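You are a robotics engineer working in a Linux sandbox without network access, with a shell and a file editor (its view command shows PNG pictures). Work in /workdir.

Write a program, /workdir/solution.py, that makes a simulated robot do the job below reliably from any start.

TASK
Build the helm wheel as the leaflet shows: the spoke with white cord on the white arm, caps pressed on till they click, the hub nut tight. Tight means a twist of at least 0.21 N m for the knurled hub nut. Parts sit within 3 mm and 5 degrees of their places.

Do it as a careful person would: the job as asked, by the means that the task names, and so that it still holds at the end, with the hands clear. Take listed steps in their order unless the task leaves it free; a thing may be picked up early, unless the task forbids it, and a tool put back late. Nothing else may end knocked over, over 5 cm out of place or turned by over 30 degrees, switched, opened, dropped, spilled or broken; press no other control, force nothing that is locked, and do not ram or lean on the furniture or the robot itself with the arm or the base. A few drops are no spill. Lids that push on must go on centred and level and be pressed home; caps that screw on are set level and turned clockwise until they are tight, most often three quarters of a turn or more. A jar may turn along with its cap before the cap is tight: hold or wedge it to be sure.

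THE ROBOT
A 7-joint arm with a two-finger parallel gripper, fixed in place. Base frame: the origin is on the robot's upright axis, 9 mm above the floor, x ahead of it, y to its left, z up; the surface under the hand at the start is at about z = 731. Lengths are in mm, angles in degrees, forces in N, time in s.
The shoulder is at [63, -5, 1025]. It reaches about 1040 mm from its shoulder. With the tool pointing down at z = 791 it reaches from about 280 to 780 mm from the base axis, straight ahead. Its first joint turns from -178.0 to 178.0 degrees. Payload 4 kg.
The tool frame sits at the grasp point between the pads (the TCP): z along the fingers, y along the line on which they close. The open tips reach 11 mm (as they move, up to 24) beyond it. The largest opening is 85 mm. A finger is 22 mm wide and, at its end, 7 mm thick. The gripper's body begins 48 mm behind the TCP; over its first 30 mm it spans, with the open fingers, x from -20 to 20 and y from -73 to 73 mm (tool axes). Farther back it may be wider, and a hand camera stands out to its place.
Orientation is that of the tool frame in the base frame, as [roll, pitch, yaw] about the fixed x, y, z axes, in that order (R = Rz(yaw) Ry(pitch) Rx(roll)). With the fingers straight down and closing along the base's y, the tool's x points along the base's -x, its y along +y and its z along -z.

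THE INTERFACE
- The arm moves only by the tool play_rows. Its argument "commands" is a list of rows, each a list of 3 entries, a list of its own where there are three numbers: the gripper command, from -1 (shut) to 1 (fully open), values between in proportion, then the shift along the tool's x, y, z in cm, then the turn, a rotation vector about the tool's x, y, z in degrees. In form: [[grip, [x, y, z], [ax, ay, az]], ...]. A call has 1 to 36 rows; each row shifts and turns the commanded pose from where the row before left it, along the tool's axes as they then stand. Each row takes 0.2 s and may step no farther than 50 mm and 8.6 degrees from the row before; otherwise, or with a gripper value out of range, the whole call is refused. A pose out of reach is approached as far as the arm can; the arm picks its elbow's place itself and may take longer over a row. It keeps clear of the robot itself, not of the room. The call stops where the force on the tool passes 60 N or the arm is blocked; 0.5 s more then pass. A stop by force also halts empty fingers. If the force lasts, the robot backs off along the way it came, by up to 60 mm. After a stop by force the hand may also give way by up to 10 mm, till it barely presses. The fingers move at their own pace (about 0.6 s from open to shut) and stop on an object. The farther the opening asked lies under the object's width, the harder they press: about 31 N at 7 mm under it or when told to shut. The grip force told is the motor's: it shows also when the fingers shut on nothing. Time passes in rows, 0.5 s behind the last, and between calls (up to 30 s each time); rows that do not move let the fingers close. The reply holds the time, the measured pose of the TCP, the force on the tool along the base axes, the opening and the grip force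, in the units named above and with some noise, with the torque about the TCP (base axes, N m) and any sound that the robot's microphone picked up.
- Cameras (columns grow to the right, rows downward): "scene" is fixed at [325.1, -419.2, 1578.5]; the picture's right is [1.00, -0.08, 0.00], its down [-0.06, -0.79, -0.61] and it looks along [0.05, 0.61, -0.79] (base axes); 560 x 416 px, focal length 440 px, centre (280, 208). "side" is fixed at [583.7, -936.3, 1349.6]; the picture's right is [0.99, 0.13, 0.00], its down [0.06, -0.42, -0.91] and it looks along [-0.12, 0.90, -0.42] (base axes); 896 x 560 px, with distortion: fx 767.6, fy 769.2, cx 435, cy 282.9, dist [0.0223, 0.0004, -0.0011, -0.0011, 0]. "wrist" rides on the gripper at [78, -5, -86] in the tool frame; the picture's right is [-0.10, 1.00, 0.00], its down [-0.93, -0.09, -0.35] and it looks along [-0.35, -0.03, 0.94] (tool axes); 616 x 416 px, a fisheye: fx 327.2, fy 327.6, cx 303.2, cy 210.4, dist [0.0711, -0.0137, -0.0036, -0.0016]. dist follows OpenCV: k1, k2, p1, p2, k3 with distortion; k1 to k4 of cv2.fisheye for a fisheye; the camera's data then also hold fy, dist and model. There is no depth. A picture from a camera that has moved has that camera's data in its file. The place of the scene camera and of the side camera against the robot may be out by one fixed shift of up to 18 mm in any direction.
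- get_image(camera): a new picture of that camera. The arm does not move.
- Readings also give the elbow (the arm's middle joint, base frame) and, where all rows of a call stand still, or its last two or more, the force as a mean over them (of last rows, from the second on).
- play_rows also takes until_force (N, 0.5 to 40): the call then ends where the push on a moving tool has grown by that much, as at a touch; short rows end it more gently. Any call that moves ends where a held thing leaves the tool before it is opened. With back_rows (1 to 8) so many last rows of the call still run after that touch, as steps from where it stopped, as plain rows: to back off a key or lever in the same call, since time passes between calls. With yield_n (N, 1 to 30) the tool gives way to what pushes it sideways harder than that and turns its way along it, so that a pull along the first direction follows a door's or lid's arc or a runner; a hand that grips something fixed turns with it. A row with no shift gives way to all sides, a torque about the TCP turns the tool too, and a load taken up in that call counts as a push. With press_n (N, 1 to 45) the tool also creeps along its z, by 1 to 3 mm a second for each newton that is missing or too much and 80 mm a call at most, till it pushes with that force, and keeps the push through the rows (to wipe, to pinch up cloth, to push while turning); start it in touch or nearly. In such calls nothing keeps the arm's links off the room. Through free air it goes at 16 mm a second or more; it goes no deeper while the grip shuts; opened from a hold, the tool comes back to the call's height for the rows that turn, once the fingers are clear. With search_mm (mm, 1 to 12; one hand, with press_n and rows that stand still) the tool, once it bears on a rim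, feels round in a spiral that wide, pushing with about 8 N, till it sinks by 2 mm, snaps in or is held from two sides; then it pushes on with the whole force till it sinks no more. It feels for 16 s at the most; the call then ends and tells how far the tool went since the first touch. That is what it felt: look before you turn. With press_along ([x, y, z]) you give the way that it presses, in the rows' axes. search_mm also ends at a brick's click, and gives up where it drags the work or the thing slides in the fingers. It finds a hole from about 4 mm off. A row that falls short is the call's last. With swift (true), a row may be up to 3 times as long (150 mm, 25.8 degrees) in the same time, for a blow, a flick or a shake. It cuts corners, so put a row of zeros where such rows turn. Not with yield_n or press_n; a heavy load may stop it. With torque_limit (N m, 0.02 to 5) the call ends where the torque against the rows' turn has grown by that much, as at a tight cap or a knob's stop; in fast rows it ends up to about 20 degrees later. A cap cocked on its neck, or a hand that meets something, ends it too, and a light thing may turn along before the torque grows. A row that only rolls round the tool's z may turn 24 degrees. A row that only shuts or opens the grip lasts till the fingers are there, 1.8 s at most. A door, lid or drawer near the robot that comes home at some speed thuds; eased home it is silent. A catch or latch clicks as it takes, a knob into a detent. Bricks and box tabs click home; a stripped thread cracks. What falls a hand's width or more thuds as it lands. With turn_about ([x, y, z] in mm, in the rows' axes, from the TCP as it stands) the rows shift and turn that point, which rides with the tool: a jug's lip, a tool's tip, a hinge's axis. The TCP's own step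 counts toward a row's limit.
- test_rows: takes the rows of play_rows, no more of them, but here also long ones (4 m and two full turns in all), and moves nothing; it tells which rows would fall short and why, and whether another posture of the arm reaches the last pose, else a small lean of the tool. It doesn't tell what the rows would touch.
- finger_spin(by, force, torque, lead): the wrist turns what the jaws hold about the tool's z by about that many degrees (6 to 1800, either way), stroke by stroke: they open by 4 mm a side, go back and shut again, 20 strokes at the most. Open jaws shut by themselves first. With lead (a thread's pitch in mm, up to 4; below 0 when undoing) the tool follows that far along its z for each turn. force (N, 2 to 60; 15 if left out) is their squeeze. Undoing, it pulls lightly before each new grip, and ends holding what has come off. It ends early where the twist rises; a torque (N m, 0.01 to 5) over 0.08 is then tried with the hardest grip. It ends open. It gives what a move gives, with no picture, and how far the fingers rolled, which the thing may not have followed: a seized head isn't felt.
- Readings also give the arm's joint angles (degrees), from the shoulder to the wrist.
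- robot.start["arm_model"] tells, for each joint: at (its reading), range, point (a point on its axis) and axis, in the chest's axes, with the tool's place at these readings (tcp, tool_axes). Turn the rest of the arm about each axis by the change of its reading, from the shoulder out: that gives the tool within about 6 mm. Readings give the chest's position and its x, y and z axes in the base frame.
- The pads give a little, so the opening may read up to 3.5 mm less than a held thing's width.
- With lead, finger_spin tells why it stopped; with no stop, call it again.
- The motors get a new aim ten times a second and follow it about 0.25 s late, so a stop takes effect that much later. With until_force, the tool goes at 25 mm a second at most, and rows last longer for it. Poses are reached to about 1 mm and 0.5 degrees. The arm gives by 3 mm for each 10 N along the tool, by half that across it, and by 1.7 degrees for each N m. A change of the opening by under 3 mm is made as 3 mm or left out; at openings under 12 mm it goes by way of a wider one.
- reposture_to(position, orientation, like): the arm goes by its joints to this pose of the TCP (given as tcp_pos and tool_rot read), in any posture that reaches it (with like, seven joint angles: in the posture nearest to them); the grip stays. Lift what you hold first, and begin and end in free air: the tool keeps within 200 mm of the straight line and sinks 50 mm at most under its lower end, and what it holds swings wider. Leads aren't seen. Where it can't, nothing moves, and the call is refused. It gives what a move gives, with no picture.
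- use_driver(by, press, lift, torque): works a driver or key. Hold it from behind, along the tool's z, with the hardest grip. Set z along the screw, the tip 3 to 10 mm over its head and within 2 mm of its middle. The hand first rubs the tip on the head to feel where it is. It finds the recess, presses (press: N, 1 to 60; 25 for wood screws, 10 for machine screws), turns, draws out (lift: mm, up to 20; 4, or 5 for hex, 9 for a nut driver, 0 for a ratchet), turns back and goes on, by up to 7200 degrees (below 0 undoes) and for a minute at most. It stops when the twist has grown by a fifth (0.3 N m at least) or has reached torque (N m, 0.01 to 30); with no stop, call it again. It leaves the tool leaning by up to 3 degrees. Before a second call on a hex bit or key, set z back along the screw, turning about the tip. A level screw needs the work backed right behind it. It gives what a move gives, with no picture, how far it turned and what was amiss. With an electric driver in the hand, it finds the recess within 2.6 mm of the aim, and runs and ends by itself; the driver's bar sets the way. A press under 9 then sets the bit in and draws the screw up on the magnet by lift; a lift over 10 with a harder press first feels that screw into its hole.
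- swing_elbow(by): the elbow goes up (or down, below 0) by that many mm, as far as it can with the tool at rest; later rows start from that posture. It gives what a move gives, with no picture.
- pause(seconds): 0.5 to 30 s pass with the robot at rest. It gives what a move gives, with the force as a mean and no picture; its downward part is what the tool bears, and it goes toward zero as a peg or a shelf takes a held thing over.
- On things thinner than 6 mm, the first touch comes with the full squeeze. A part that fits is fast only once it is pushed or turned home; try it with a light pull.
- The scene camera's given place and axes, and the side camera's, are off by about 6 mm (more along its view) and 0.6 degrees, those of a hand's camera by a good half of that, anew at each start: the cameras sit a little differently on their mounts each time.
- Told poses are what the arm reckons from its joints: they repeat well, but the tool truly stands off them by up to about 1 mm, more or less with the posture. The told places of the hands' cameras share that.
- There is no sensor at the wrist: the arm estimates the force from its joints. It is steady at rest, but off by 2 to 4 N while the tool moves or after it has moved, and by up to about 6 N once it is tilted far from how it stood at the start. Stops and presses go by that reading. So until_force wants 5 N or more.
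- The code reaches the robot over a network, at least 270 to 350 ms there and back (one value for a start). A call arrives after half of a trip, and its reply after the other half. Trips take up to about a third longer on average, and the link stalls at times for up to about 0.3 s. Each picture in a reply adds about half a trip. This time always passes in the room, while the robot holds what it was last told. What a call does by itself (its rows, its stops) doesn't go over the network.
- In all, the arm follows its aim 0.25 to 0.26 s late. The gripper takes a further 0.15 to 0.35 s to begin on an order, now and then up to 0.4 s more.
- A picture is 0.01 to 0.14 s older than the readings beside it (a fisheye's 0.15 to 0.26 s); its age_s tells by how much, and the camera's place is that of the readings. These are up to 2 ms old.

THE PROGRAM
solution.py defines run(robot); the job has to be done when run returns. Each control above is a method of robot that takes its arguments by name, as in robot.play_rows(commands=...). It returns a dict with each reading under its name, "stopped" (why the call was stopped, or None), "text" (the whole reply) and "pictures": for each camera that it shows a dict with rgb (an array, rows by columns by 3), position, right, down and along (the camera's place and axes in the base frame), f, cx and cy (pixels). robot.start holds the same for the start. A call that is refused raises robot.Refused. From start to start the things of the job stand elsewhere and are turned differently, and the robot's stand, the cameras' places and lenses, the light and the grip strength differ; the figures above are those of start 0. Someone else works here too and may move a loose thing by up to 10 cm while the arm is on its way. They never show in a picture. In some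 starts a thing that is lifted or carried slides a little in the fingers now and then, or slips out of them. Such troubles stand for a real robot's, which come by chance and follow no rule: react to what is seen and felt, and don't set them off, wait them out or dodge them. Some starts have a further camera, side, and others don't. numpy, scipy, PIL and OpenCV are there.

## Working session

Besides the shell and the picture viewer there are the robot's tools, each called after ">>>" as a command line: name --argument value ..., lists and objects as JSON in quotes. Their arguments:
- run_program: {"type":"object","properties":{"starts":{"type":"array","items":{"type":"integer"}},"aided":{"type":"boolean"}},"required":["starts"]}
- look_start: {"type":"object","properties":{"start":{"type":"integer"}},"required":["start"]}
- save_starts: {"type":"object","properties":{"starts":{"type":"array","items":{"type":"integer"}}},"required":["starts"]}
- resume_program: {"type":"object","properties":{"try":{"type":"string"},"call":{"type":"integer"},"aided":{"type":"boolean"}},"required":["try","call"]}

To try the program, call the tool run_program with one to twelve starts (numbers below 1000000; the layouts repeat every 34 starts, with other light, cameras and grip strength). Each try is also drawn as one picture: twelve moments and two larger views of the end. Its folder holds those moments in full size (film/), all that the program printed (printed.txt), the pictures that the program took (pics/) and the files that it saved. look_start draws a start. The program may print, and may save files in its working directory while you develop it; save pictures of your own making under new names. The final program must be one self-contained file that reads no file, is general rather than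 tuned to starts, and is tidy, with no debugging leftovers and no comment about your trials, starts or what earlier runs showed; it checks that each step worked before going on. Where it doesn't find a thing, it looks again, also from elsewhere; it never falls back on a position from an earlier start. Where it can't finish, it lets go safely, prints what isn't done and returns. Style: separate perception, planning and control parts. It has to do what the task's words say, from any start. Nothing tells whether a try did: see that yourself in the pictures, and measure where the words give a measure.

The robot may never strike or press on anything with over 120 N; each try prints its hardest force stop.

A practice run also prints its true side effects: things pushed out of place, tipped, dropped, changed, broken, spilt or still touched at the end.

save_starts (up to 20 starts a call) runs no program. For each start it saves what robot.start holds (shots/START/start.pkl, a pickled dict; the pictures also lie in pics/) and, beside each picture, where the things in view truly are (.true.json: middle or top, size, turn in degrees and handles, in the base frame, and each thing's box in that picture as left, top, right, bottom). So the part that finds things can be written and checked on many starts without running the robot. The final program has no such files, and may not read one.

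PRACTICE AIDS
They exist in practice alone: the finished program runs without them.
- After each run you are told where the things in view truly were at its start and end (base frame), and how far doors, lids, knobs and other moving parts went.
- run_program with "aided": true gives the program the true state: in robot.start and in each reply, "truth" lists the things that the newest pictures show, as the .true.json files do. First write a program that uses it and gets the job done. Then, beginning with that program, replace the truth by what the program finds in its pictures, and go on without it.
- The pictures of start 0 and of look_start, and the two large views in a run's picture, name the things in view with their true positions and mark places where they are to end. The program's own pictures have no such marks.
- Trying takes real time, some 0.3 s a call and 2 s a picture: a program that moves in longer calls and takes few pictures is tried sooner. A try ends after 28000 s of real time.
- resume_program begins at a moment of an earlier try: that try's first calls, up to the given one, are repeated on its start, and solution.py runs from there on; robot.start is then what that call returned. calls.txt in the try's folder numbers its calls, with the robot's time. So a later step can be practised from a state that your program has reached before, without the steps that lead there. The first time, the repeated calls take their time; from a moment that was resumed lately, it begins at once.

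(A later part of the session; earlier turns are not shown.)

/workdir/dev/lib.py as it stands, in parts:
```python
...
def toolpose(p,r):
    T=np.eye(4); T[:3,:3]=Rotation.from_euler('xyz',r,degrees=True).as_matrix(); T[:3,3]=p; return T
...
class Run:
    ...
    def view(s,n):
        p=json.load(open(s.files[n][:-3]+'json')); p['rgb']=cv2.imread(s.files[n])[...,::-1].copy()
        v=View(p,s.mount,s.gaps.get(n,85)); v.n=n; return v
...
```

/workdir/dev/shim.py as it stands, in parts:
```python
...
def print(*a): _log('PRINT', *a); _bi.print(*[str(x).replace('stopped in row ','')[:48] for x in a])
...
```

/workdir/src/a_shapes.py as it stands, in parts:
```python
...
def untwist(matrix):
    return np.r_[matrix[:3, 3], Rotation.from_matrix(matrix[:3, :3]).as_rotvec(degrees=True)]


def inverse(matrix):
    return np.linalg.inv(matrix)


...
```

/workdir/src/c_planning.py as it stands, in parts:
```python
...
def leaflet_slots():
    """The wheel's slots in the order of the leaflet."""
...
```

```bash
cd /workdir && cat dev/shim.py dev/lib.py dev/show.py dev/lg.sh dev/ctx.sh dev/stat.py dev/sub.py; ls runs; cat dev/t_plan.py
```

```text
# ---- development shim ----
import time as _time, pickle as _pickle, traceback as _tb, builtins as _bi
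np.set_printoptions(precision=2, suppress=True, linewidth=200)
_out = open('out.txt', 'w'); _rec = []; _N = dict(call=0, pic=0); _t0 = _time.time()
def _log(*a): _out.write(' '.join(map(str, a)) + '\n'); _out.flush()
def print(*a): _log('PRINT', *a); _bi.print(*[str(x).replace('stopped in row ','')[:48] for x in a])
def print_debug(*a): _log('   DBG', *a)
class _Spy:
    def __init__(s, r): s._r = r; s.start = r.start; s.Refused = r.Refused
    def __getattr__(s, name):
        def f(**k):
            r = getattr(s._r, name)(**k); _N['call'] += 1
            if name == 'get_image':
                _N['pic'] += 1; _log('#%d' % _N['call'], 'PIC', _N['pic'])
                if r.get('truth'): _rec.append(dict(tag='truth', pic=_N['pic'], truth=r['truth']))
                return r
            o = {a: b for a, b in k.items() if a not in ('commands', 'seconds')}
            if 'commands' in k: c = k['commands']; o['n'] = len(c); o['g'] = round((c[0][0] + 1) * 42.5); o['d'] = np.round(10 * np.sum([x[1] for x in c], 0), 1).tolist()
            t = ' ; '.join(l for l in r['text'].split('\n') if not l.startswith(('chest', 'joints allow', 'elbow')))
            for a, b in (('time_s: ', 't'), ('tcp_pos: ', ''), ('tool_rot: ', ''), ('ft_force: ', 'F'), ('moment: ', 'M'), ('finger_gap: ', 'gap'), ('grasp_force: ', 'gf'), ('joint angles: ', 'q'), (', ', ' '), (' ; ', ' ')): t = t.replace(a, b)
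            _log('#%d' % _N['call'], name, ' '.join('%s=%s' % x for x in o.items()).replace(', ', ' '), '|', t, '| STOP ' + str(r['stopped']) if r.get('stopped') else '')
            return r
        return f
_vi = View.__init__
def _view_init(s, *a, **k): _vi(s, *a, **k); s.n = _N['pic']; _rec.append(dict(tag='view', pic=s.n, gap=s.gap))
View.__init__ = _view_init
_fs = fit_shape
def fit_shape(shape, guess, views, leeway, search=None, screens=()):
    t = _time.time(); f = _fs(shape, guess, views, leeway, search, screens)
    if _inside: return f
    return _note(f, t, shape, guess, views, leeway, search, screens)
_inside = []; _st = settle
def settle(kind, guess, views, search=4.0, screens=()):
    t = _time.time(); _inside.append(1); f = _st(kind, guess, views, search, screens); _inside.pop()
    return _note(f, t, SHAPES[kind], guess, views, None, search, screens) if len(views) == 1 else f
def _note(f, t, shape, guess, views, leeway, search, screens):
    nm = lambda x: next((k for k, v in SHAPES.items() if v is x), 'wheel')
    if len(views) == 1: _log('   fit', nm(shape), 'pic', views[0].n, 'q %.2f n %d' % (f.quality, f.count), untwist(inverse(guess) @ f.place), '%.1fs' % (_time.time() - t))
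    if views: _rec.append(dict(tag='fit', shape=nm(shape), guess=guess, place=f.place, q=f.quality, pics=[v.n for v in views], gaps=[v.gap for v in views], told=views[0].mount.told, true=views[0].mount.true, leeway=leeway, search=search, screens=[(nm(a), b) for a, b in screens], filled=[s.filled for s in _B[0].bench.slots]))
    return f
def _desc(x):
    if isinstance(x, Slot): return x.name
    if isinstance(x, Grasp): return 'grasp(%s -> %s cost=%.0f open=%.0f polar=%s)' % (_desc(x.part), _desc(x.slot), x.cost, x.opening, _B[0].reach.polar(x.tool).round())
    if isinstance(x, Part): return '%s%s@%.0f,%.0f/%.0f s%.2f' % (x.kind, '*' * x.king + ('!%.0f' % np.degrees(np.arccos(x.place[2, 2].clip(-1, 1))) if x.place[2, 2] < .999 else ''), *x.place[:2, 3], yaw_of(x.place), x.score)
    if isinstance(x, np.ndarray) and x.shape == (4, 4): return str(untwist(x))
    return str(x)[:60] if isinstance(x, (int, float, str, bool, np.ndarray, np.generic)) or x is None else type(x).__name__
def _wrap(name):
    g = getattr(Builder, name)
    def f(s, *a, **k):
        _log('==', name, *map(_desc, a), '(%.0fs)' % (_time.time() - _t0))
        try: r = g(s, *a, **k)
        except Setback as e: _log('== SETBACK in', name, e); raise
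        if name in ('survey', 'look_around'): _log('   loose', len(s.bench.loose), *map(_desc, s.bench.loose))
        if name == 'sits_on': _log('   ->', r)
        if name == 'calibrate_on': _log('   mount', untwist(inverse(s.arm.mount.told) @ s.arm.mount.true), 'frame', _desc(s.bench.frame))
        if name in ('survey', 'look_around', 'advance', 'recover'):
            _rec.append(dict(tag='bench', call=_N['call'], pic=_N['pic'], frame=s.bench.frame, leaflet=s.bench.leaflet, tint=s.bench.tint, loose=[dict(vars(p)) for p in s.bench.loose], filled=[x.filled for x in s.bench.slots], told=s.arm.mount.told, true=s.arm.mount.true))
            _pickle.dump(_rec, open('rec.pkl', 'wb'))
        return r
    setattr(Builder, name, f)
for _n in list(vars(Builder)):
    if callable(vars(Builder)[_n]) and not _n.startswith('_') and _n not in ('travel', 'overview', 'overview_of', 'fit_wheel', 'close_views', 'take_inventory'): _wrap(_n)
_B = []; _bi0 = Builder.__init__
def _binit(s, r): _B.append(s); _bi0(s, r)
Builder.__init__ = _binit
_run = run
def run(robot):
    try: _run(_Spy(robot))
    except Exception: _log(_tb.format_exc()); _bi.print(_tb.format_exc()[-600:])
    _pickle.dump(_rec, open('rec.pkl', 'wb')); _log('END %.0fs' % (_time.time() - _t0), _N)
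import glob,pickle,time,sys
for _f in sorted(glob.glob('/workdir/src/*.py')): exec(compile(open(_f).read(),_f,'exec'))
np.set_printoptions(precision=2,suppress=True,linewidth=170)
STARTS=[0,1,3,4,8,9,12,13,14,16,18,21,22,27,31,32]
def toolpose(p,r):
    T=np.eye(4); T[:3,:3]=Rotation.from_euler('xyz',r,degrees=True).as_matrix(); T[:3,3]=p; return T
KIND={'wheel frame':'frame','king spoke':'spoke','spoke':'spoke','rim piece':'rim','hub plate':'plate','pin cap':'cap','hub nut':'nut'}
def tpose(t):
    k=KIND[t['name']]; T=pose(*t['centre'][:2],t['foot_top_z'][0],t['yaw'])
    return k,T@pose(*{'spoke':(9,0),'rim':(0,4.7)}.get(k,(0,0)))
def load(s):
    L=pickle.load(open(f'/workdir/data/s{s}.pkl','rb')); meta=L.pop()
    M=[inverse(toolpose(e['pos'],e['rot']))@told_pose(e['pic']) for e in L]
    m=Mount(M[0]@twist(np.mean([untwist(inverse(M[0])@x) for x in M],0)))
    V=[]
    for e in L:
        v=View(e['pic'],m,85); v.tag=e['tag']; v.q=e['q']; V.append(v)
    return V,m,meta
def draw(view,items,zoom=2,crop=None,screens=()):
    im=cv2.resize(view.rgb[...,::-1],None,fx=zoom,fy=zoom,interpolation=cv2.INTER_CUBIC); allp=[]
    for shape,place,*col in items:
        p,_=outline(shape,place,view,screens)
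        if not len(p): continue
        px=(view.project(apply(place,p))+.5)*zoom-.5; allp.append(px)
        for x,y in px: cv2.circle(im,(int(round(x)),int(round(y))),1 if zoom>2.5 else 0,col[0] if col else (0,255,0),-1)
    if crop:
        c=(np.concatenate(allp).min(0)+np.concatenate(allp).max(0))/2 if allp else np.array(im.shape[1::-1])/2
        im=cv2.getRectSubPix(im,crop,(float(int(c[0]))+.5,float(int(c[1]))+.5))
    return im
def sheet(ims,n,name='/workdir/tmp/a.png'):
    ims=list(ims)
    while len(ims)%n: ims.append(np.zeros_like(ims[0]))
    cv2.imwrite(name,np.vstack([np.hstack(ims[k:k+n]) for k in range(0,len(ims),n)]))
import json
class Run:
    def __init__(s,name):
        s.dir=sorted(glob.glob(f'/workdir/runs/*{name}'))[-1]; s.rec=pickle.load(open(s.dir+'/rec.pkl','rb'))
        s.files=[None]+sorted((f for f in glob.glob(s.dir+'/pics/*.png') if '/000_' not in f[-16:]),key=lambda f:int(f.split('/')[-1].split('_')[0]))
        s.fits=[r for r in s.rec if r['tag']=='fit']; s.benches=[r for r in s.rec if r['tag']=='bench']
        s.mount=Mount(s.fits[-1]['told']); s.mount.true=s.fits[-1]['true']
        s.gaps={n:g for r in s.fits for n,g in zip(r['pics'],r['gaps'])}
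        s.gaps.update({r['pic']:r['gap'] for r in s.rec if r['tag']=='view'})
        s.truth={r['pic']:r['truth'] for r in s.rec if r['tag']=='truth'}
    def view(s,n):
        p=json.load(open(s.files[n][:-3]+'json')); p['rgb']=cv2.imread(s.files[n])[...,::-1].copy()
        v=View(p,s.mount,s.gaps.get(n,85)); v.n=n; return v
    def shape(s,name,filled):
        if name!='wheel': return SHAPES[name]
        sh=SHAPES['frame']
        for sl,f in zip(leaflet_slots(),filled):
            if f: sh=sh.joined(SHAPES[sl.kind],sl.seat)
        return sh
    def show(s,n,zoom=1.5,fits=True):
        v=s.view(n); im=cv2.resize(v.rgb[...,::-1],None,fx=zoom,fy=zoom,interpolation=cv2.INTER_CUBIC)
        last={}
        for r in s.fits:
            if n in r['pics'] and fits: last[r['shape']]=r
        for k,r in last.items():
            p,_=outline(s.shape(k,r['filled']),r['place'],v,[(s.shape(a,r['filled']),b) for a,b in r['screens']])
            for x,y in (v.project(apply(r['place'],p))+.5)*zoom-.5: cv2.circle(im,(int(round(x)),int(round(y))),1 if zoom>1.9 or k not in("frame","wheel") else 0,(0,255,0) if k in('frame','wheel') else (255,255,0),-1)
        cv2.putText(im,'%d '%n+' '.join('%s %.2f'%(k,r['q']) for k,r in last.items()),(5,18),0,.6,(0,0,255),2); return im
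exec(open('/workdir/dev/lib.py').read())
# show.py RUN zoom cols pic...   (negative pic = no overlay)
R=Run(sys.argv[1]); sheet([R.show(abs(int(n)),float(sys.argv[2]),int(n)>0) for n in sys.argv[4:]],int(sys.argv[3]))
#!/bin/bash
# lg.sh RUN 'from-regex' nlines [width]
sed -n "/$2/,\$p" $(ls -d /workdir/runs/*$1 | tail -1)/out.txt | grep -v -e ' pause ' -e swing_elbow | sed -E 's/ q\[[^]]*\]//; s/mean force: \[[^]]*\] //; s/play_rows/pr/; s/\| STOP.*/STOP/; s/; the commanded pose is now the measured one//; s/the force on the tool changed by as much as/force/' | head -$3 | cut -c1-${4:-260}
#!/bin/bash
# ctx.sh RUN regex before after [width] [max matches]
grep -v -e ' pause ' -e swing_elbow $(ls -d /workdir/runs/*$1 | tail -1)/out.txt | grep -m${6:-1} -B$3 -A$4 -E "$2" | sed -E 's/ q\[[^]]*\]//; s/mean force: \[[^]]*\] //; s/ M\[[^]]*\]//; s/play_rows/pr/; s/until_force/uf/; s/\| STOP.*/STOP/; s/; the commanded pose.*//' | cut -c1-${5:-190}
import re,glob,sys,numpy as np
np.set_printoptions(precision=2,suppress=True,linewidth=170)
H={};S={};snap={};W=[];K={}
for f in sorted(glob.glob(f'/workdir/runs/{sys.argv[1]}*/out.txt')):
    ctx=None;kind=None;n=0;fits=[]
    for l in open(f):
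        m=re.match(r'== (\w+) ?(.*)',l)
        if m:
            ctx=m[1]
            if ctx=='seat': kind=[k for k in('spoke','rim','cap','plate','nut') if k in m[2]][0]; name=m[2]; n=0
        m=re.match(r'   fit (\w+) pic (\d+) q ([\d.]+) n (\d+) \[(.*)\]',l)
        if m:
            v=[float(m[3]),int(m[4])]+[float(x) for x in m[5].split()]; fits.append((int(m[2]),v))
            if ctx=='sits_on': S.setdefault(m[1],[]).append(v)
            if ctx=='seat' and m[1] in('wheel','frame'): W.append(v); K.setdefault(kind,[]).append(fits[-3][1]+[fits[-2][1][0]-fits[-3][1][0]])
        if 'DBG height' in l:
            v=[float(x) for x in l.split('[')[1].split(']')[0].split()]; n+=1; H.setdefault(kind,[]).append(v)
            if n>1 or v[2]>{'cap':3.5,'nut':12.8}.get(kind,2): print('MISS',f[14:-8],name,n,v,'pic',fits[-1][0])
        if 'heard' in l: k=(ctx,re.search(r'heard: (\w+)',l)[1]); snap[k]=snap.get(k,0)+1
        if '-> False' in l: print('NOT SEEN',f[14:-8],name,fits[-1])
P=lambda a:' | '.join('%.2f %.2f %.2f'%tuple(np.percentile(c,[0,50,100])) for c in np.array(a).T if abs(c).max()>0.05)
for k in H: print('height',k,len(H[k]),P(H[k]))
for k in S: print('sits',k,P(S[k]))
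for k in K: print('held',k,P(K[k]))
print('wheel',P(W)); print(snap)
def sub(f,a,b):
    f='/workdir/src/'+f if '/' not in f else f
    s=open(f).read(); assert s.count(a)==1,(f,a,s.count(a)); open(f,'w').write(s.replace(a,b,1))
004_start0
005_start0
005_start1
005_start12
005_start13
005_start21
005_start22
005_start3
005_start8
006_start14
006_start16
006_start18
006_start27
006_start31
006_start32
006_start4
006_start9
007_start0
007_start22
007_start9
008_start9
009_start0
009_start1
009_start22
009_start3
009_start4
009_start9
010_start0
010_start1
010_start14
010_start21
010_start22
010_start3
010_start4
010_start9
011_start21
exec(open('/workdir/dev/lib.py').read())
import os
cal=pickle.load(open('data/cal.pkl','rb')); PP=pickle.load(open('data/parts.pkl','rb')); ims=[]
for s in [int(a) for a in sys.argv[1:]] or [0,1,3,4,8,9,12,13,14,21,22,31]:
    V,m,meta=load(s); m.true,T=cal[s]; V=V[:11]
    F,sc,tt=spot_frame(V,T[:3,3],160,T[2,3]); L,parts=PP[s]
    chart=TableMap(V,T[:3,3],780,T[2,3]+11,L)
    b=Bench(Reach(pickle.load(open(f'shots/{s}/start.pkl','rb')))); b.frame=T; b.leaflet=L; b.tint=tt; b.top=TableTop(chart,tt)
    b.loose=[Part(k,p,.8) for k,p in parts if b.top.inset(p[:3,3])>0]; [p for p in b.loose if p.kind=='spoke'][s%6].king=True
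    im=np.dstack([(b.top.depth>0)*200+55]*3).astype(np.uint8)
    for p in b.loose+b.wheel()+[Part('leaflet',L)]: im[chart.under([p],4)]=(90,90,90)
    now=pointing_down(T[:3,3]+[0,0,300],b.reach.azimuth(T[:3,3])); out=[]; t0=time.time(); tmax=0
    def go(goal,gap,load):
        global now
        r=b.route(now,goal,gap,load)
        if r is None: out.append('NOROUTE')
        elif load:
            c=np.array([chart.cell(t[:3,3])[::-1] for t in [now]+r]).astype(np.int32); cv2.polylines(im,[c],False,{'spoke':(0,0,255),'rim':(255,0,0)}.get(load.kind,(0,160,0)),2)
            h=max(t[2,3] for t in r)-max(now[2,3],goal[2,3])
            if h>1: out.append('+%d'%h)
        now=goal
    for _,step in groupby(b.slots,key=lambda x:(x.kind,x.king)):
        step=list(step)
        for it in range(20):
            empty=[x for x in step if not x.filled]
            if not empty: break
            t1=time.time(); sh=b.frame_shift()
            if sh is not None and not b.swept_by(sh): b.frame=pose(*sh)@b.frame; out.append('SHIFT%d'%np.linalg.norm(sh)); continue
            g=b.next_grasp(empty) if sh is None else b.easiest_of(b.swept_by(sh))
            if g is None: out.append('NOGRASP '+empty[0].name); break
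            go(g.tool@pose(z=-45),g.opening,None); now=raised(g.tool,30); b.loose.remove(g.part); ld=replace(g.part,place=g.held)
            pl=b.reach.polar(g.tool); out.append('%s%d'%(g.part.kind[0],g.cost)+('(p%d r%d)'%(pl[4],pl[5]) if abs(pl[4:]).max()>1 else ''))
            if g.slot:
                go(raised(b.frame@b.seating(g.slot,g.held)[1]@inverse(g.held),g.slot.entry-g.slot.seat[2,3]+10),g.width,ld); g.slot.filled=True
            else:
                t=b.resting_pose(ld,now,g.width,empty)
                if t is None: out.append('NOROOM'); break
                out.append('DOWN'); go(raised(t,30),g.width,ld); b.loose.append(replace(ld,place=t@ld.place))
            now=raised(now,10); tmax=max(tmax,time.time()-t1)
    print(s,'%.0fs max %.0f'%(time.time()-t0,tmax),' '.join(out),flush=True)
    im=cv2.resize(im[60:-60,60:-60],None,fx=.6,fy=.6,interpolation=cv2.INTER_AREA); cv2.putText(im,str(s),(5,18),0,.6,(0,0,255),2); ims.append(im)
sheet(ims,4)
```

```bash
cd /workdir && python3 dev/stat.py 010 | cut -c1-200; echo; dev/lg.sh 010_start14 '== seat rim' 60 200
```

```text
MISS 010_start0 rim piece 2 (848s) 1 [-0.25, 0.72, 17.44] pic 74
MISS 010_start0 rim piece 2 (848s) 2 [-0.05, -0.31, -0.64] pic 75
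MISS 010_start0 rim piece 5 (977s) 1 [-0.08, 0.38, 17.69] pic 81
MISS 010_start0 rim piece 5 (977s) 2 [-1.17, 0.28, -1.1] pic 82
MISS 010_start1 spoke 5 (524s) 1 [-0.4, 0.22, 25.38] pic 47
MISS 010_start1 spoke 5 (524s) 2 [-0.7, -0.98, 1.35] pic 48
MISS 010_start1 rim piece 3 (879s) 1 [1.08, 0.4, 13.86] pic 74
MISS 010_start1 rim piece 3 (879s) 2 [0.82, 0.29, 0.09] pic 75
NOT SEEN 010_start1 rim piece 3 (879s) (76, [0.97, 158, 1.7, -0.6, -2.87, -1.66, -1.78, -0.29])
MISS 010_start1 rim piece 2 (939s) 1 [-0.26, 1.08, 17.82] pic 78
MISS 010_start1 rim piece 2 (939s) 2 [1.04, -2.29, -2.56] pic 79
MISS 010_start1 rim piece 5 (1115s) 1 [-0.56, 1.49, 16.96] pic 88
MISS 010_start1 rim piece 5 (1115s) 2 [-1.37, 3.97, 10.62] pic 89
MISS 010_start1 rim piece 5 (1115s) 3 [1.09, -0.84, -1.33] pic 90
MISS 010_start14 rim piece 6 (686s) 1 [-0.55, 1.25, 17.65] pic 48
MISS 010_start14 rim piece 6 (686s) 2 [0.27, 1.14, -0.27] pic 49
NOT SEEN 010_start14 cap 4 (1342s) (82, [0.93, 55, 0.25, -1.5, -6.78, 0.0, 0.0, 0.0])
MISS 010_start21 rim piece 2 (704s) 1 [0.2, 0.5, 13.99] pic 55
MISS 010_start21 rim piece 2 (704s) 2 [0.08, 0.23, -1.47] pic 56
MISS 010_start21 rim piece 6 (759s) 1 [-0.3, 1.27, 17.58] pic 59
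MISS 010_start21 rim piece 6 (759s) 2 [0.1, 0.9, -0.08] pic 60
MISS 010_start21 rim piece 1 (812s) 1 [0.39, 0.16, 19.15] pic 63
MISS 010_start21 rim piece 1 (812s) 2 [-0.75, 0.97, -0.39] pic 64
NOT SEEN 010_start21 rim piece 1 (812s) (65, [0.94, 146, -1.29, -0.9, -2.93, -1.88, 2.14, -0.3])
MISS 010_start21 rim piece 4 (880s) 1 [0.03, 0.41, 19.02] pic 67
MISS 010_start21 rim piece 4 (880s) 2 [0.22, 0.14, 0.05] pic 68
MISS 010_start22 rim piece 4 (591s) 1 [0.92, 0.32, 17.65] pic 45
MISS 010_start22 rim piece 4 (591s) 2 [1.87, -0.71, -2.27] pic 46
MISS 010_start22 rim piece 6 (740s) 1 [-0.24, -0.63, 18.4] pic 49
MISS 010_start22 rim piece 6 (740s) 2 [0.76, -0.19, -0.15] pic 50
MISS 010_start22 rim piece 5 (805s) 1 [-0.33, 0.07, 18.2] pic 53
MISS 010_start22 rim piece 5 (805s) 2 [0.2, 0.03, -0.48] pic 54
MISS 010_start22 rim piece 3 (873s) 1 [0.61, -0.06, 18.09] pic 57
MISS 010_start22 rim piece 3 (873s) 2 [-0.93, 2.54, -0.31] pic 58
NOT SEEN 010_start3 rim piece 1 (668s) (59, [0.93, 144, -2.23, -0.25, 3.12, -0.3, 1.41, -0.16])
MISS 010_start3 rim piece 5 (752s) 1 [0.22, 0.59, 17.56] pic 64
MISS 010_start3 rim piece 5 (752s) 2 [0.31, 0.55, 0.19] pic 65
MISS 010_start3 rim piece 6 (820s) 1 [0.95, 0.21, 15.88] pic 68
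MISS 010_start3 rim piece 6 (820s) 2 [-9.2, -4.46, -0.87] pic 69
NOT SEEN 010_start3 rim piece 6 (820s) (70, [0.2, 164, 0.79, 0.68, -2.63, -0.22, 0.38, -0.15])
MISS 010_start3 rim piece 3 (1082s) 1 [0.17, 0.55, 18.77] pic 86
MISS 010_start3 rim piece 3 (1082s) 2 [0.48, 0.29, -0.18] pic 87
MISS 010_start3 rim piece 2 (1161s) 1 [-0.68, 0.39, 17.52] pic 90
MISS 010_start3 rim piece 2 (1161s) 2 [-0.11, 1.09, 1.7] pic 91
MISS 010_start4 rim piece 6 (847s) 1 [0.6, 0.16, 17.96] pic 64
MISS 010_start4 rim piece 6 (847s) 2 [0.01, -0.37, -0.68] pic 65
MISS 010_start4 rim piece 5 (922s) 1 [0.15, 1.08, 18.77] pic 68
MISS 010_start4 rim piece 5 (922s) 2 [0.04, 0.3, -0.64] pic 69
height spoke 49 -0.86 0.03 1.25 | -0.98 0.17 1.02 | -1.61 0.05 25.38
height rim 69 -9.20 0.08 1.87 | -4.46 0.30 3.97 | -2.56 0.05 19.15
height cap 43 -0.55 0.28 0.82 | -0.60 0.27 0.94 | 0.50 1.18 2.03
height plate 6 0.02 0.22 0.65 | -0.38 -0.06 0.99 | -0.30 -0.10 0.01
height nut 6 -0.42 0.13 1.11 | -0.36 0.07 1.22 | 10.50 10.65 11.67
sits spoke 0.79 0.92 0.96 | 191.00 205.00 240.00 | -1.72 -0.37 0.54 | -0.70 0.28 1.61 | -1.21 0.39 1.26 | -2.11 0.07 1.85 | -0.66 0.39 1.48 | -0.45 0.04 0.45
sits rim 0.20 0.94 0.98 | 143.00 166.00 171.00 | -3.03 0.18 1.70 | -0.95 -0.23 0.68 | -2.93 0.30 3.12 | -1.88 -0.05 1.68 | -2.01 -0.10 2.14 | -0.63 0.03 1.19
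sits cap 0.49 0.81 1.00 | 55.00 85.00 105.00 | -1.13 0.35 1.53 | -1.50 0.02 1.05 | -6.78 -0.95 1.62
sits plate 0.80 0.81 0.87 | 148.00 185.00 197.00 | -0.55 -0.19 0.17 | -0.15 0.00 0.55 | 0.18 0.29 1.03
sits nut 0.75 0.86 0.91 | 131.00 133.50 137.00 | -0.71 -0.42 0.89 | -0.78 0.36 1.78 | -2.28 0.33 0.77
held spoke 0.62 0.83 0.94 | 122.00 179.00 206.00 | -3.07 -0.24 2.26 | -0.34 0.14 0.77 | -0.80 -0.09 0.56 | -0.11 0.02 0.19
held rim 0.54 0.84 0.97 | 105.00 164.00 181.00 | -2.97 -0.07 2.58 | -0.85 0.04 0.89 | -2.08 -0.01 1.19 | -0.13 0.02 0.36
held cap 0.84 0.95 1.00 | 35.00 39.00 53.00 | -1.07 0.33 1.70 | -0.80 -0.19 0.19 | -0.04 0.01 0.09
held plate 0.73 0.76 0.79 | 145.00 185.00 198.00 | -0.77 -0.01 1.20 | -0.32 -0.12 0.17
held nut 0.72 0.76 0.81 | 101.00 111.50 122.00 | -1.54 -0.67 0.38 | -0.41 -0.24 0.15 | 0.02 0.09 0.14
wheel 0.47 0.86 0.97 | 196.00 1079.00 2727.00 | -1.26 0.01 2.63 | -2.78 0.03 1.02 | -2.07 -0.49 1.57 | -0.29 -0.03 0.23 | -0.26 0.01 0.20 | -0.71 0.00 0.64
{('press_cap', 'snap'): 42}

== seat rim piece 2 (586s)
#236 pr n=36 g=0 d=[-178.1 -400.1 -0.9] | t524.6 [478.3 361.5 794.2] [180.0 -0.1 40.8] F[-0.4 -0.6 0.9] M[0.19 -0.11 -0.02] gap30.8 gf42.1 
#237 pr n=6 g=0 d=[12.9 -93.3 -0.3] | t526.6 [420.6 436.9 794.0] [-179.9 0.0 51.6] F[1.4 -0.9 0.6] M[0.2 0.2 0.1] gap30.8 gf41.6 
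#239 PIC 42
   fit rim pic 42 q 0.88 n 170 [-0.45 -0.11 -0.    0.    0.   -0.11] 0.0s
   fit rim pic 42 q 0.83 n 169 [-0.59  0.1   0.72  0.    1.39 -0.32] 0.0s
   fit wheel pic 42 q 0.89 n 864 [ 0.64  0.   -0.39 -0.06 -0.06  0.3 ] 0.1s
#240 pr n=1 g=0 d=[-0.4 0.2 6.1] | t529.6 [421.0 435.7 788.3] [-179.9 0.1 52.1] F[-0.2 0.9 -0.2] M[0.11 0.05 0.03] gap30.8 gf41.7 
#242 pr n=1 g=0 d=[0.5 0.4 0.0] | t532.0 [421.0 435.9 788.7] [-179.9 0.0 52.1] F[-0.7 0.9 0.0] M[0.11 -0.03 0.03] gap30.8 gf42.0 
#244 pr n=1 g=0 d=[0.5 0.4 0.0] | t534.4 [422.1 436.9 788.4] [-179.9 0.1 52.1] F[0.2 -0.3 1.2] M[0.22 0.01 -0.09] gap30.8 gf41.7 
#246 pr n=1 g=0 d=[-1.0 0.1 0.0] | t536.7 [422.2 436.2 788.5] [-179.9 0.0 52.1] F[0.7 0.0 0.9] M[0.09 0.06 0.05] gap30.8 gf42.0 
#247 pr until_force=10 n=11 g=0 d=[0.0 0.0 26.0] | t539.8 [421.6 436.6 766.2] [-179.9 -0.1 52.0] F[-2.8 -0.1 9.4] M[-0.11 0.08 0.04] gap30.8 gf42.3 
   DBG height [ 0.01  0.47 -0.08]
== let_go (614s)
#248 pr n=2 g=38 d=[0.0 0.0 0.0] | t542.3 [421.6 436.6 766.1] [-179.9 0.0 52.0] F[-0.3 -1.0 0.9] M[0.12 0.06 0.15] gap37.6 gf0.0 
#249 pr n=1 g=38 d=[0.0 0.0 0.0] | t543.3 [421.6 436.6 766.2] [-179.9 -0.1 52.0] F[-0.3 -1.0 0.9] M[0.13 0.07 0.16] gap37.6 gf0.1 
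#250 pr n=4 g=38 d=[0.0 0.0 -15.0] | t544.9 [421.4 435.7 777.7] [-179.9 -0.1 52.0] F[1.0 -0.1 -0.4] M[0.14 0.18 -0.02] gap37.6 gf0.0 
#251 pr n=3 g=38 d=[0.0 0.0 -35.0] | t546.4 [421.6 435.2 812.9] [-179.9 -0.1 52.0] F[0.4 -0.8 -0.9] M[0.25 -0.03 -0.01] gap37.6 gf0.0 
#253 PIC 43
== sits_on rim piece 2 list (623s)
   fit rim pic 43 q 0.94 n 169 [-0.59 -0.15  1.09 -0.23  0.25  0.16] 0.0s
   -> True
== advance list (623s)
== pick grasp(rim@528,403/45 s0.88 -> rim piece 1 cost=13 open=44 polar=[618.  41. 763.   4.   0.   0.]) (624s)
#254 pr n=9 g=44 d=[45.0 101.0 4.2] | t551.4 [527.6 402.9 807.7] [-179.9 0.1 45.2] F[-0.8 0.2 1.8] M[0.03 -0.07 0.09] gap43.6 gf0.0 
#256 PIC 44
   fit rim pic 44 q 0.97 n 195 [ 0.38 -0.71  0.    0.    0.   -0.01] 0.0s
#257 pr n=2 g=44 d=[0.4 0.7 17.0] | t554.5 [528.3 403.4 790.9] [-180.0 0.1 45.2] F[-0.1 0.7 0.8] M[-0.04 0.07 0.13] gap43.6 gf0.0 
#258 pr until_force=8.0 n=6 g=44 d=[0.0 0.1 28.0] | t556.5 [528.0 403.3 763.3] [180.0 0.1 44.7] F[0.5 -1.1 1.6] M[0.28 0.0 0.05] gap43.6 gf0.1 
#259 pr n=1 g=0 d=[0.0 0.0 0.0] | t558.6 [528.0 403.3 763.4] [180.0 0.1 44.7] F[0.2 -0.9 1.6] M[0.21 0.03 0.06] gap30.8 gf41.7 
#260 pr n=3 g=0 d=[0.0 0.0 -30.0] | t560.1 [527.7 403.4 792.9] [180.0 0.1 44.7] F[-0.1 -1.2 -0.7] M[0.18 -0.04 0.02] gap30.8 gf41.7 
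== seat rim piece 1 (634s)
#261 pr n=36 g=0 d=[57.1 -73.0 -9.9] | t568.2 [308.7 392.3 802.2] [179.9 0.0 171.6] F[0.1 -1.3 -0.6] M[0.28 0.02 -0.02] gap30.8 gf41.7 
#262 pr n=2 g=0 d=[0.0 -0.1 7.6] | t569.5 [308.5 392.1 795.0] [179.9 0.0 171.6] F[0.8 -0.2 0.5] M[0.06 0.14 0.06] gap30.8 gf41.5 
#264 PIC 45
   fit rim pic 45 q 0.80 n 168 [ 0.34  0.16 -0.    0.   -0.    0.04] 0.0s
   fit rim pic 45 q 0.85 n 168 [-0.04 -0.07 -0.81  0.    0.17  0.23] 0.0s
   fit wheel pic 45 q 0.86 n 948 [-0.4   0.08 -0.6  -0.05 -0.02 -0.05] 0.1s
#265 pr n=1 g=0 d=[-0.5 0.5 6.0] | t572.5 [308.8 392.5 788.8] [179.9 0.0 171.6] F[0.1 0.4 0.6] M[0.11 0.16 0.13] gap30.8 gf41.3 
#267 pr n=1 g=0 d=[-1.2 0.2 0.0] | t574.9 [310.6 392.8 789.1] [179.9 0.0 171.6] F[-1.0 0.2 0.6] M[0.1 -0.13 0.07] gap30.8 gf41.5 
#269 pr n=1 g=0 d=[0.4 -0.3 0.0] | t577.2 [310.5 392.8 789.1] [179.9 0.0 171.6] F[-1.3 -0.1 0.8] M[0.15 -0.16 0.07] gap30.8 gf41.6 
#271 pr n=1 g=0 d=[0.4 -0.3 0.0] | t579.6 [309.6 391.8 789.1] [179.9 0.0 171.6] F[-0.6 0.0 0.0] M[0.09 -0.05 0.02] gap30.8 gf41.7 
#272 pr until_force=10 n=11 g=0 d=[0.0 0.0 26.0] | t583.1 [309.5 392.3 767.2] [179.9 0.0 171.6] F[-1.1 -1.1 1.5] M[0.28 -0.17 0.07] gap30.8 gf42.2 stopped in row 11: force was asked; the commanded pos
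   DBG height [-0.58 -0.22 -0.18]
== let_go (665s)
#273 pr n=2 g=38 d=[0.0 0.0 0.0] | t584.5 [309.6 392.3 767.2] [179.9 0.0 171.6] F[-0.9 -0.7 1.1] M[0.27 -0.16 0.07] gap37.6 gf0.1 
#274 pr n=1 g=38 d=[0.0 0.0 0.0] | t585.6 [309.6 392.4 767.2] [179.9 0.0 171.6] F[-0.8 -0.6 1.2] M[0.24 -0.15 0.08] gap37.6 gf0.1 
#275 pr n=4 g=38 d=[0.0 0.0 -15.0] | t587.2 [310.1 392.0 782.5] [179.9 0.0 171.6] F[-0.1 0.8 -0.1] M[0.0 -0.05 0.04] gap37.6 gf0.0 
#276 pr n=3 g=38 d=[0.0 0.0 -35.0] | t588.6 [309.9 392.2 817.4] [179.9 0.0 171.6] F[-0.1 0.7 -0.5] M[-0.03 0.07 0.01] gap37.6 gf0.1 
#278 PIC 46
== sits_on rim piece 1 list (672s)
   fit rim pic 46 q 0.94 n 171 [ 1.15 -0.13  1.94 -0.21 -0.83  0.02] 0.0s
   -> True
== advance list (672s)
== pick grasp(rim@561,143/-57 s0.86 -> rim piece 6 cost=13 open=44 polar=[522.  16. 763. -73.  -0.   0.]) (672s)
#279 pr n=36 g=44 d=[-132.7 111.7 7.1] | t598.9 [497.6 228.3 809.6] [-180.0 0.2 6.1] F[-0.7 -0.5 1.8] M[0.16 -0.12 0.04] gap43.6 gf0.1 
#280 pr n=14 g=44 d=[90.0 51.1 2.2] | t602.6 [562.0 143.1 807.9] [179.9 -0.1 -57.2] F[-0.5 -0.1 1.7] M[0.18 -0.14 0.03] gap43.6 gf0.0 
#282 PIC 47
   fit rim pic 47 q 0.97 n 195 [ 0.78 -0.39 -0.    0.    0.    0.23] 0.0s
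#283 pr n=2 g=44 d=[0.8 0.4 17.0] | t605.6 [562.1 142.7 789.9] [179.8 -0.1 -57.1] F[0.9 -1.4 1.9] M[0.32 0.07 0.09] gap43.6 gf0.0 
```

```bash
cd /workdir && ls runs/010_start0 runs/010_start0/film | head -40; cat runs/010_start0/printed.txt | tail -30 | cut -c1-600
```

```text
runs/010_start0:
calls.txt
film
film.png
out.txt
pics
printed.txt
rec.pkl
solution.py

runs/010_start0/film:
00_0s.png
01_47s.png
02_105s.png
03_156s.png
04_260s.png
05_363s.png
06_559s.png
07_782s.png
08_972s.png
09_1140s.png
10_1408s.png
11_1696s.png
spoke: the fingers missed the spoke
spoke: 11: the held thing left the tool; the com
rim: 2: the held thing left the tool; the comman
```

```bash
cd /workdir && cat > dev/t_rim.py <<'EOF'
exec(open('/workdir/dev/lib.py').read())
import re
slots={s.name:s for s in leaflet_slots()}
kind=sys.argv[2]
for d in sorted(glob.glob(f'/workdir/runs/{sys.argv[1]}*')):
    R=Run(d.split('/')[-1]); ctx=None
    for l in open(d+'/out.txt'):
        m=re.match(r'== seat (.*) \(',l)
        if m: name=m[1]; n=0
        m=re.match(r'#\d+ PIC (\d+)',l)
        if m: pic=int(m[1])
        m=re.match(r'#\d+ play_rows (until_force|press_n).*\| t[\d.]+ \[(.*?)\] \[(.*?)\] F\[(.*?)\] M\[(.*?)\]',l)
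        if m: T=toolpose(*[[float(x) for x in m[k].split()] for k in (2,3)]); F=np.array([float(x) for x in m[4].split()]); M=np.array([float(x) for x in m[5].split()]); how=m[1][0]
        if 'DBG height' in l and kind in name:
            n+=1; fs=[r for r in R.fits if r['pics']==[pic]]
            a,b,w=fs[-3:]; h=b if b['q']>a['q']+.12 else a
            v=R.view(pic); S=w['place']@slots[name].seat
            E=untwist(inverse(S)@T@inverse(v.tool)@h['place']); Eb=untwist(inverse(S)@T@inverse(v.tool)@b['place']); E0=untwist(inverse(w['guess']@slots[name].seat)@T@inverse(v.tool)@a['guess'])
            print(d[-7:],name[-1],n,how,'pic',pic,'z%5.1f'%E[2],'est',E[[0,1,5]],'slid',Eb[[0,1,4,5]],'blind',E0[[0,1,5]],'q %.2f %.2f'%(a['q'],b['q']),'F',(S[:3,:3].T@F).round(0),'My %.2f'%(S[:3,:3].T@M)[1], 'cam%+.0f'%(S[:3,0]@T[:3,0]), 'hx%.0f'%untwist(inverse(v.tool)@h['place'])[0])
EOF
python3 dev/t_rim.py 010 rim
```

```text
_start0 6 1 u pic 59 z  0.3 est [-0.46 -0.67 -0.15] slid [-0.07 -0.65 -1.16 -0.11] blind [ 0.14  0.03 -0.09] q 0.89 0.85 F [-1. -1.  1.] My -0.17 cam-1 hx-1
_start0 1 1 u pic 62 z -0.1 est [-1.09  0.02  0.03] slid [-0.69  0.03 -1.72  0.3 ] blind [-1.43  0.39  0.53] q 0.90 0.80 F [-1. -2.  2.] My 0.08 cam-1 hx-1
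_start0 4 1 u pic 65 z -0.6 est [0.38 0.05 0.14] slid [ 0.38  0.05 -0.29  0.14] blind [ 0.61 -0.62 -0.87] q 0.65 0.88 F [ 1. -0.  9.] My -0.10 cam+1 hx-2
_start0 2 1 u pic 74 z 18.0 est [-0.58  0.35  0.25] slid [-0.27  0.19 -1.35  0.15] blind [-0.62  0.53  0.23] q 0.87 0.89 F [-0. -0.  1.] My -0.10 cam-1 hx0Traceback (most recent call last):
  File "/workdir/dev/t_rim.py", line 13, in <module>
    if m: T=toolpose(*[[float(x) for x in m[k].split()] for k in (2,3)]); F=np.array([float(x) for x in m[4].split()]); M=np.array([float(x) for x in m[5].split()]); how=m[1][0]
                                                                                      ~~~~~^^^
ValueError: could not convert string to float: '0.6]'
```

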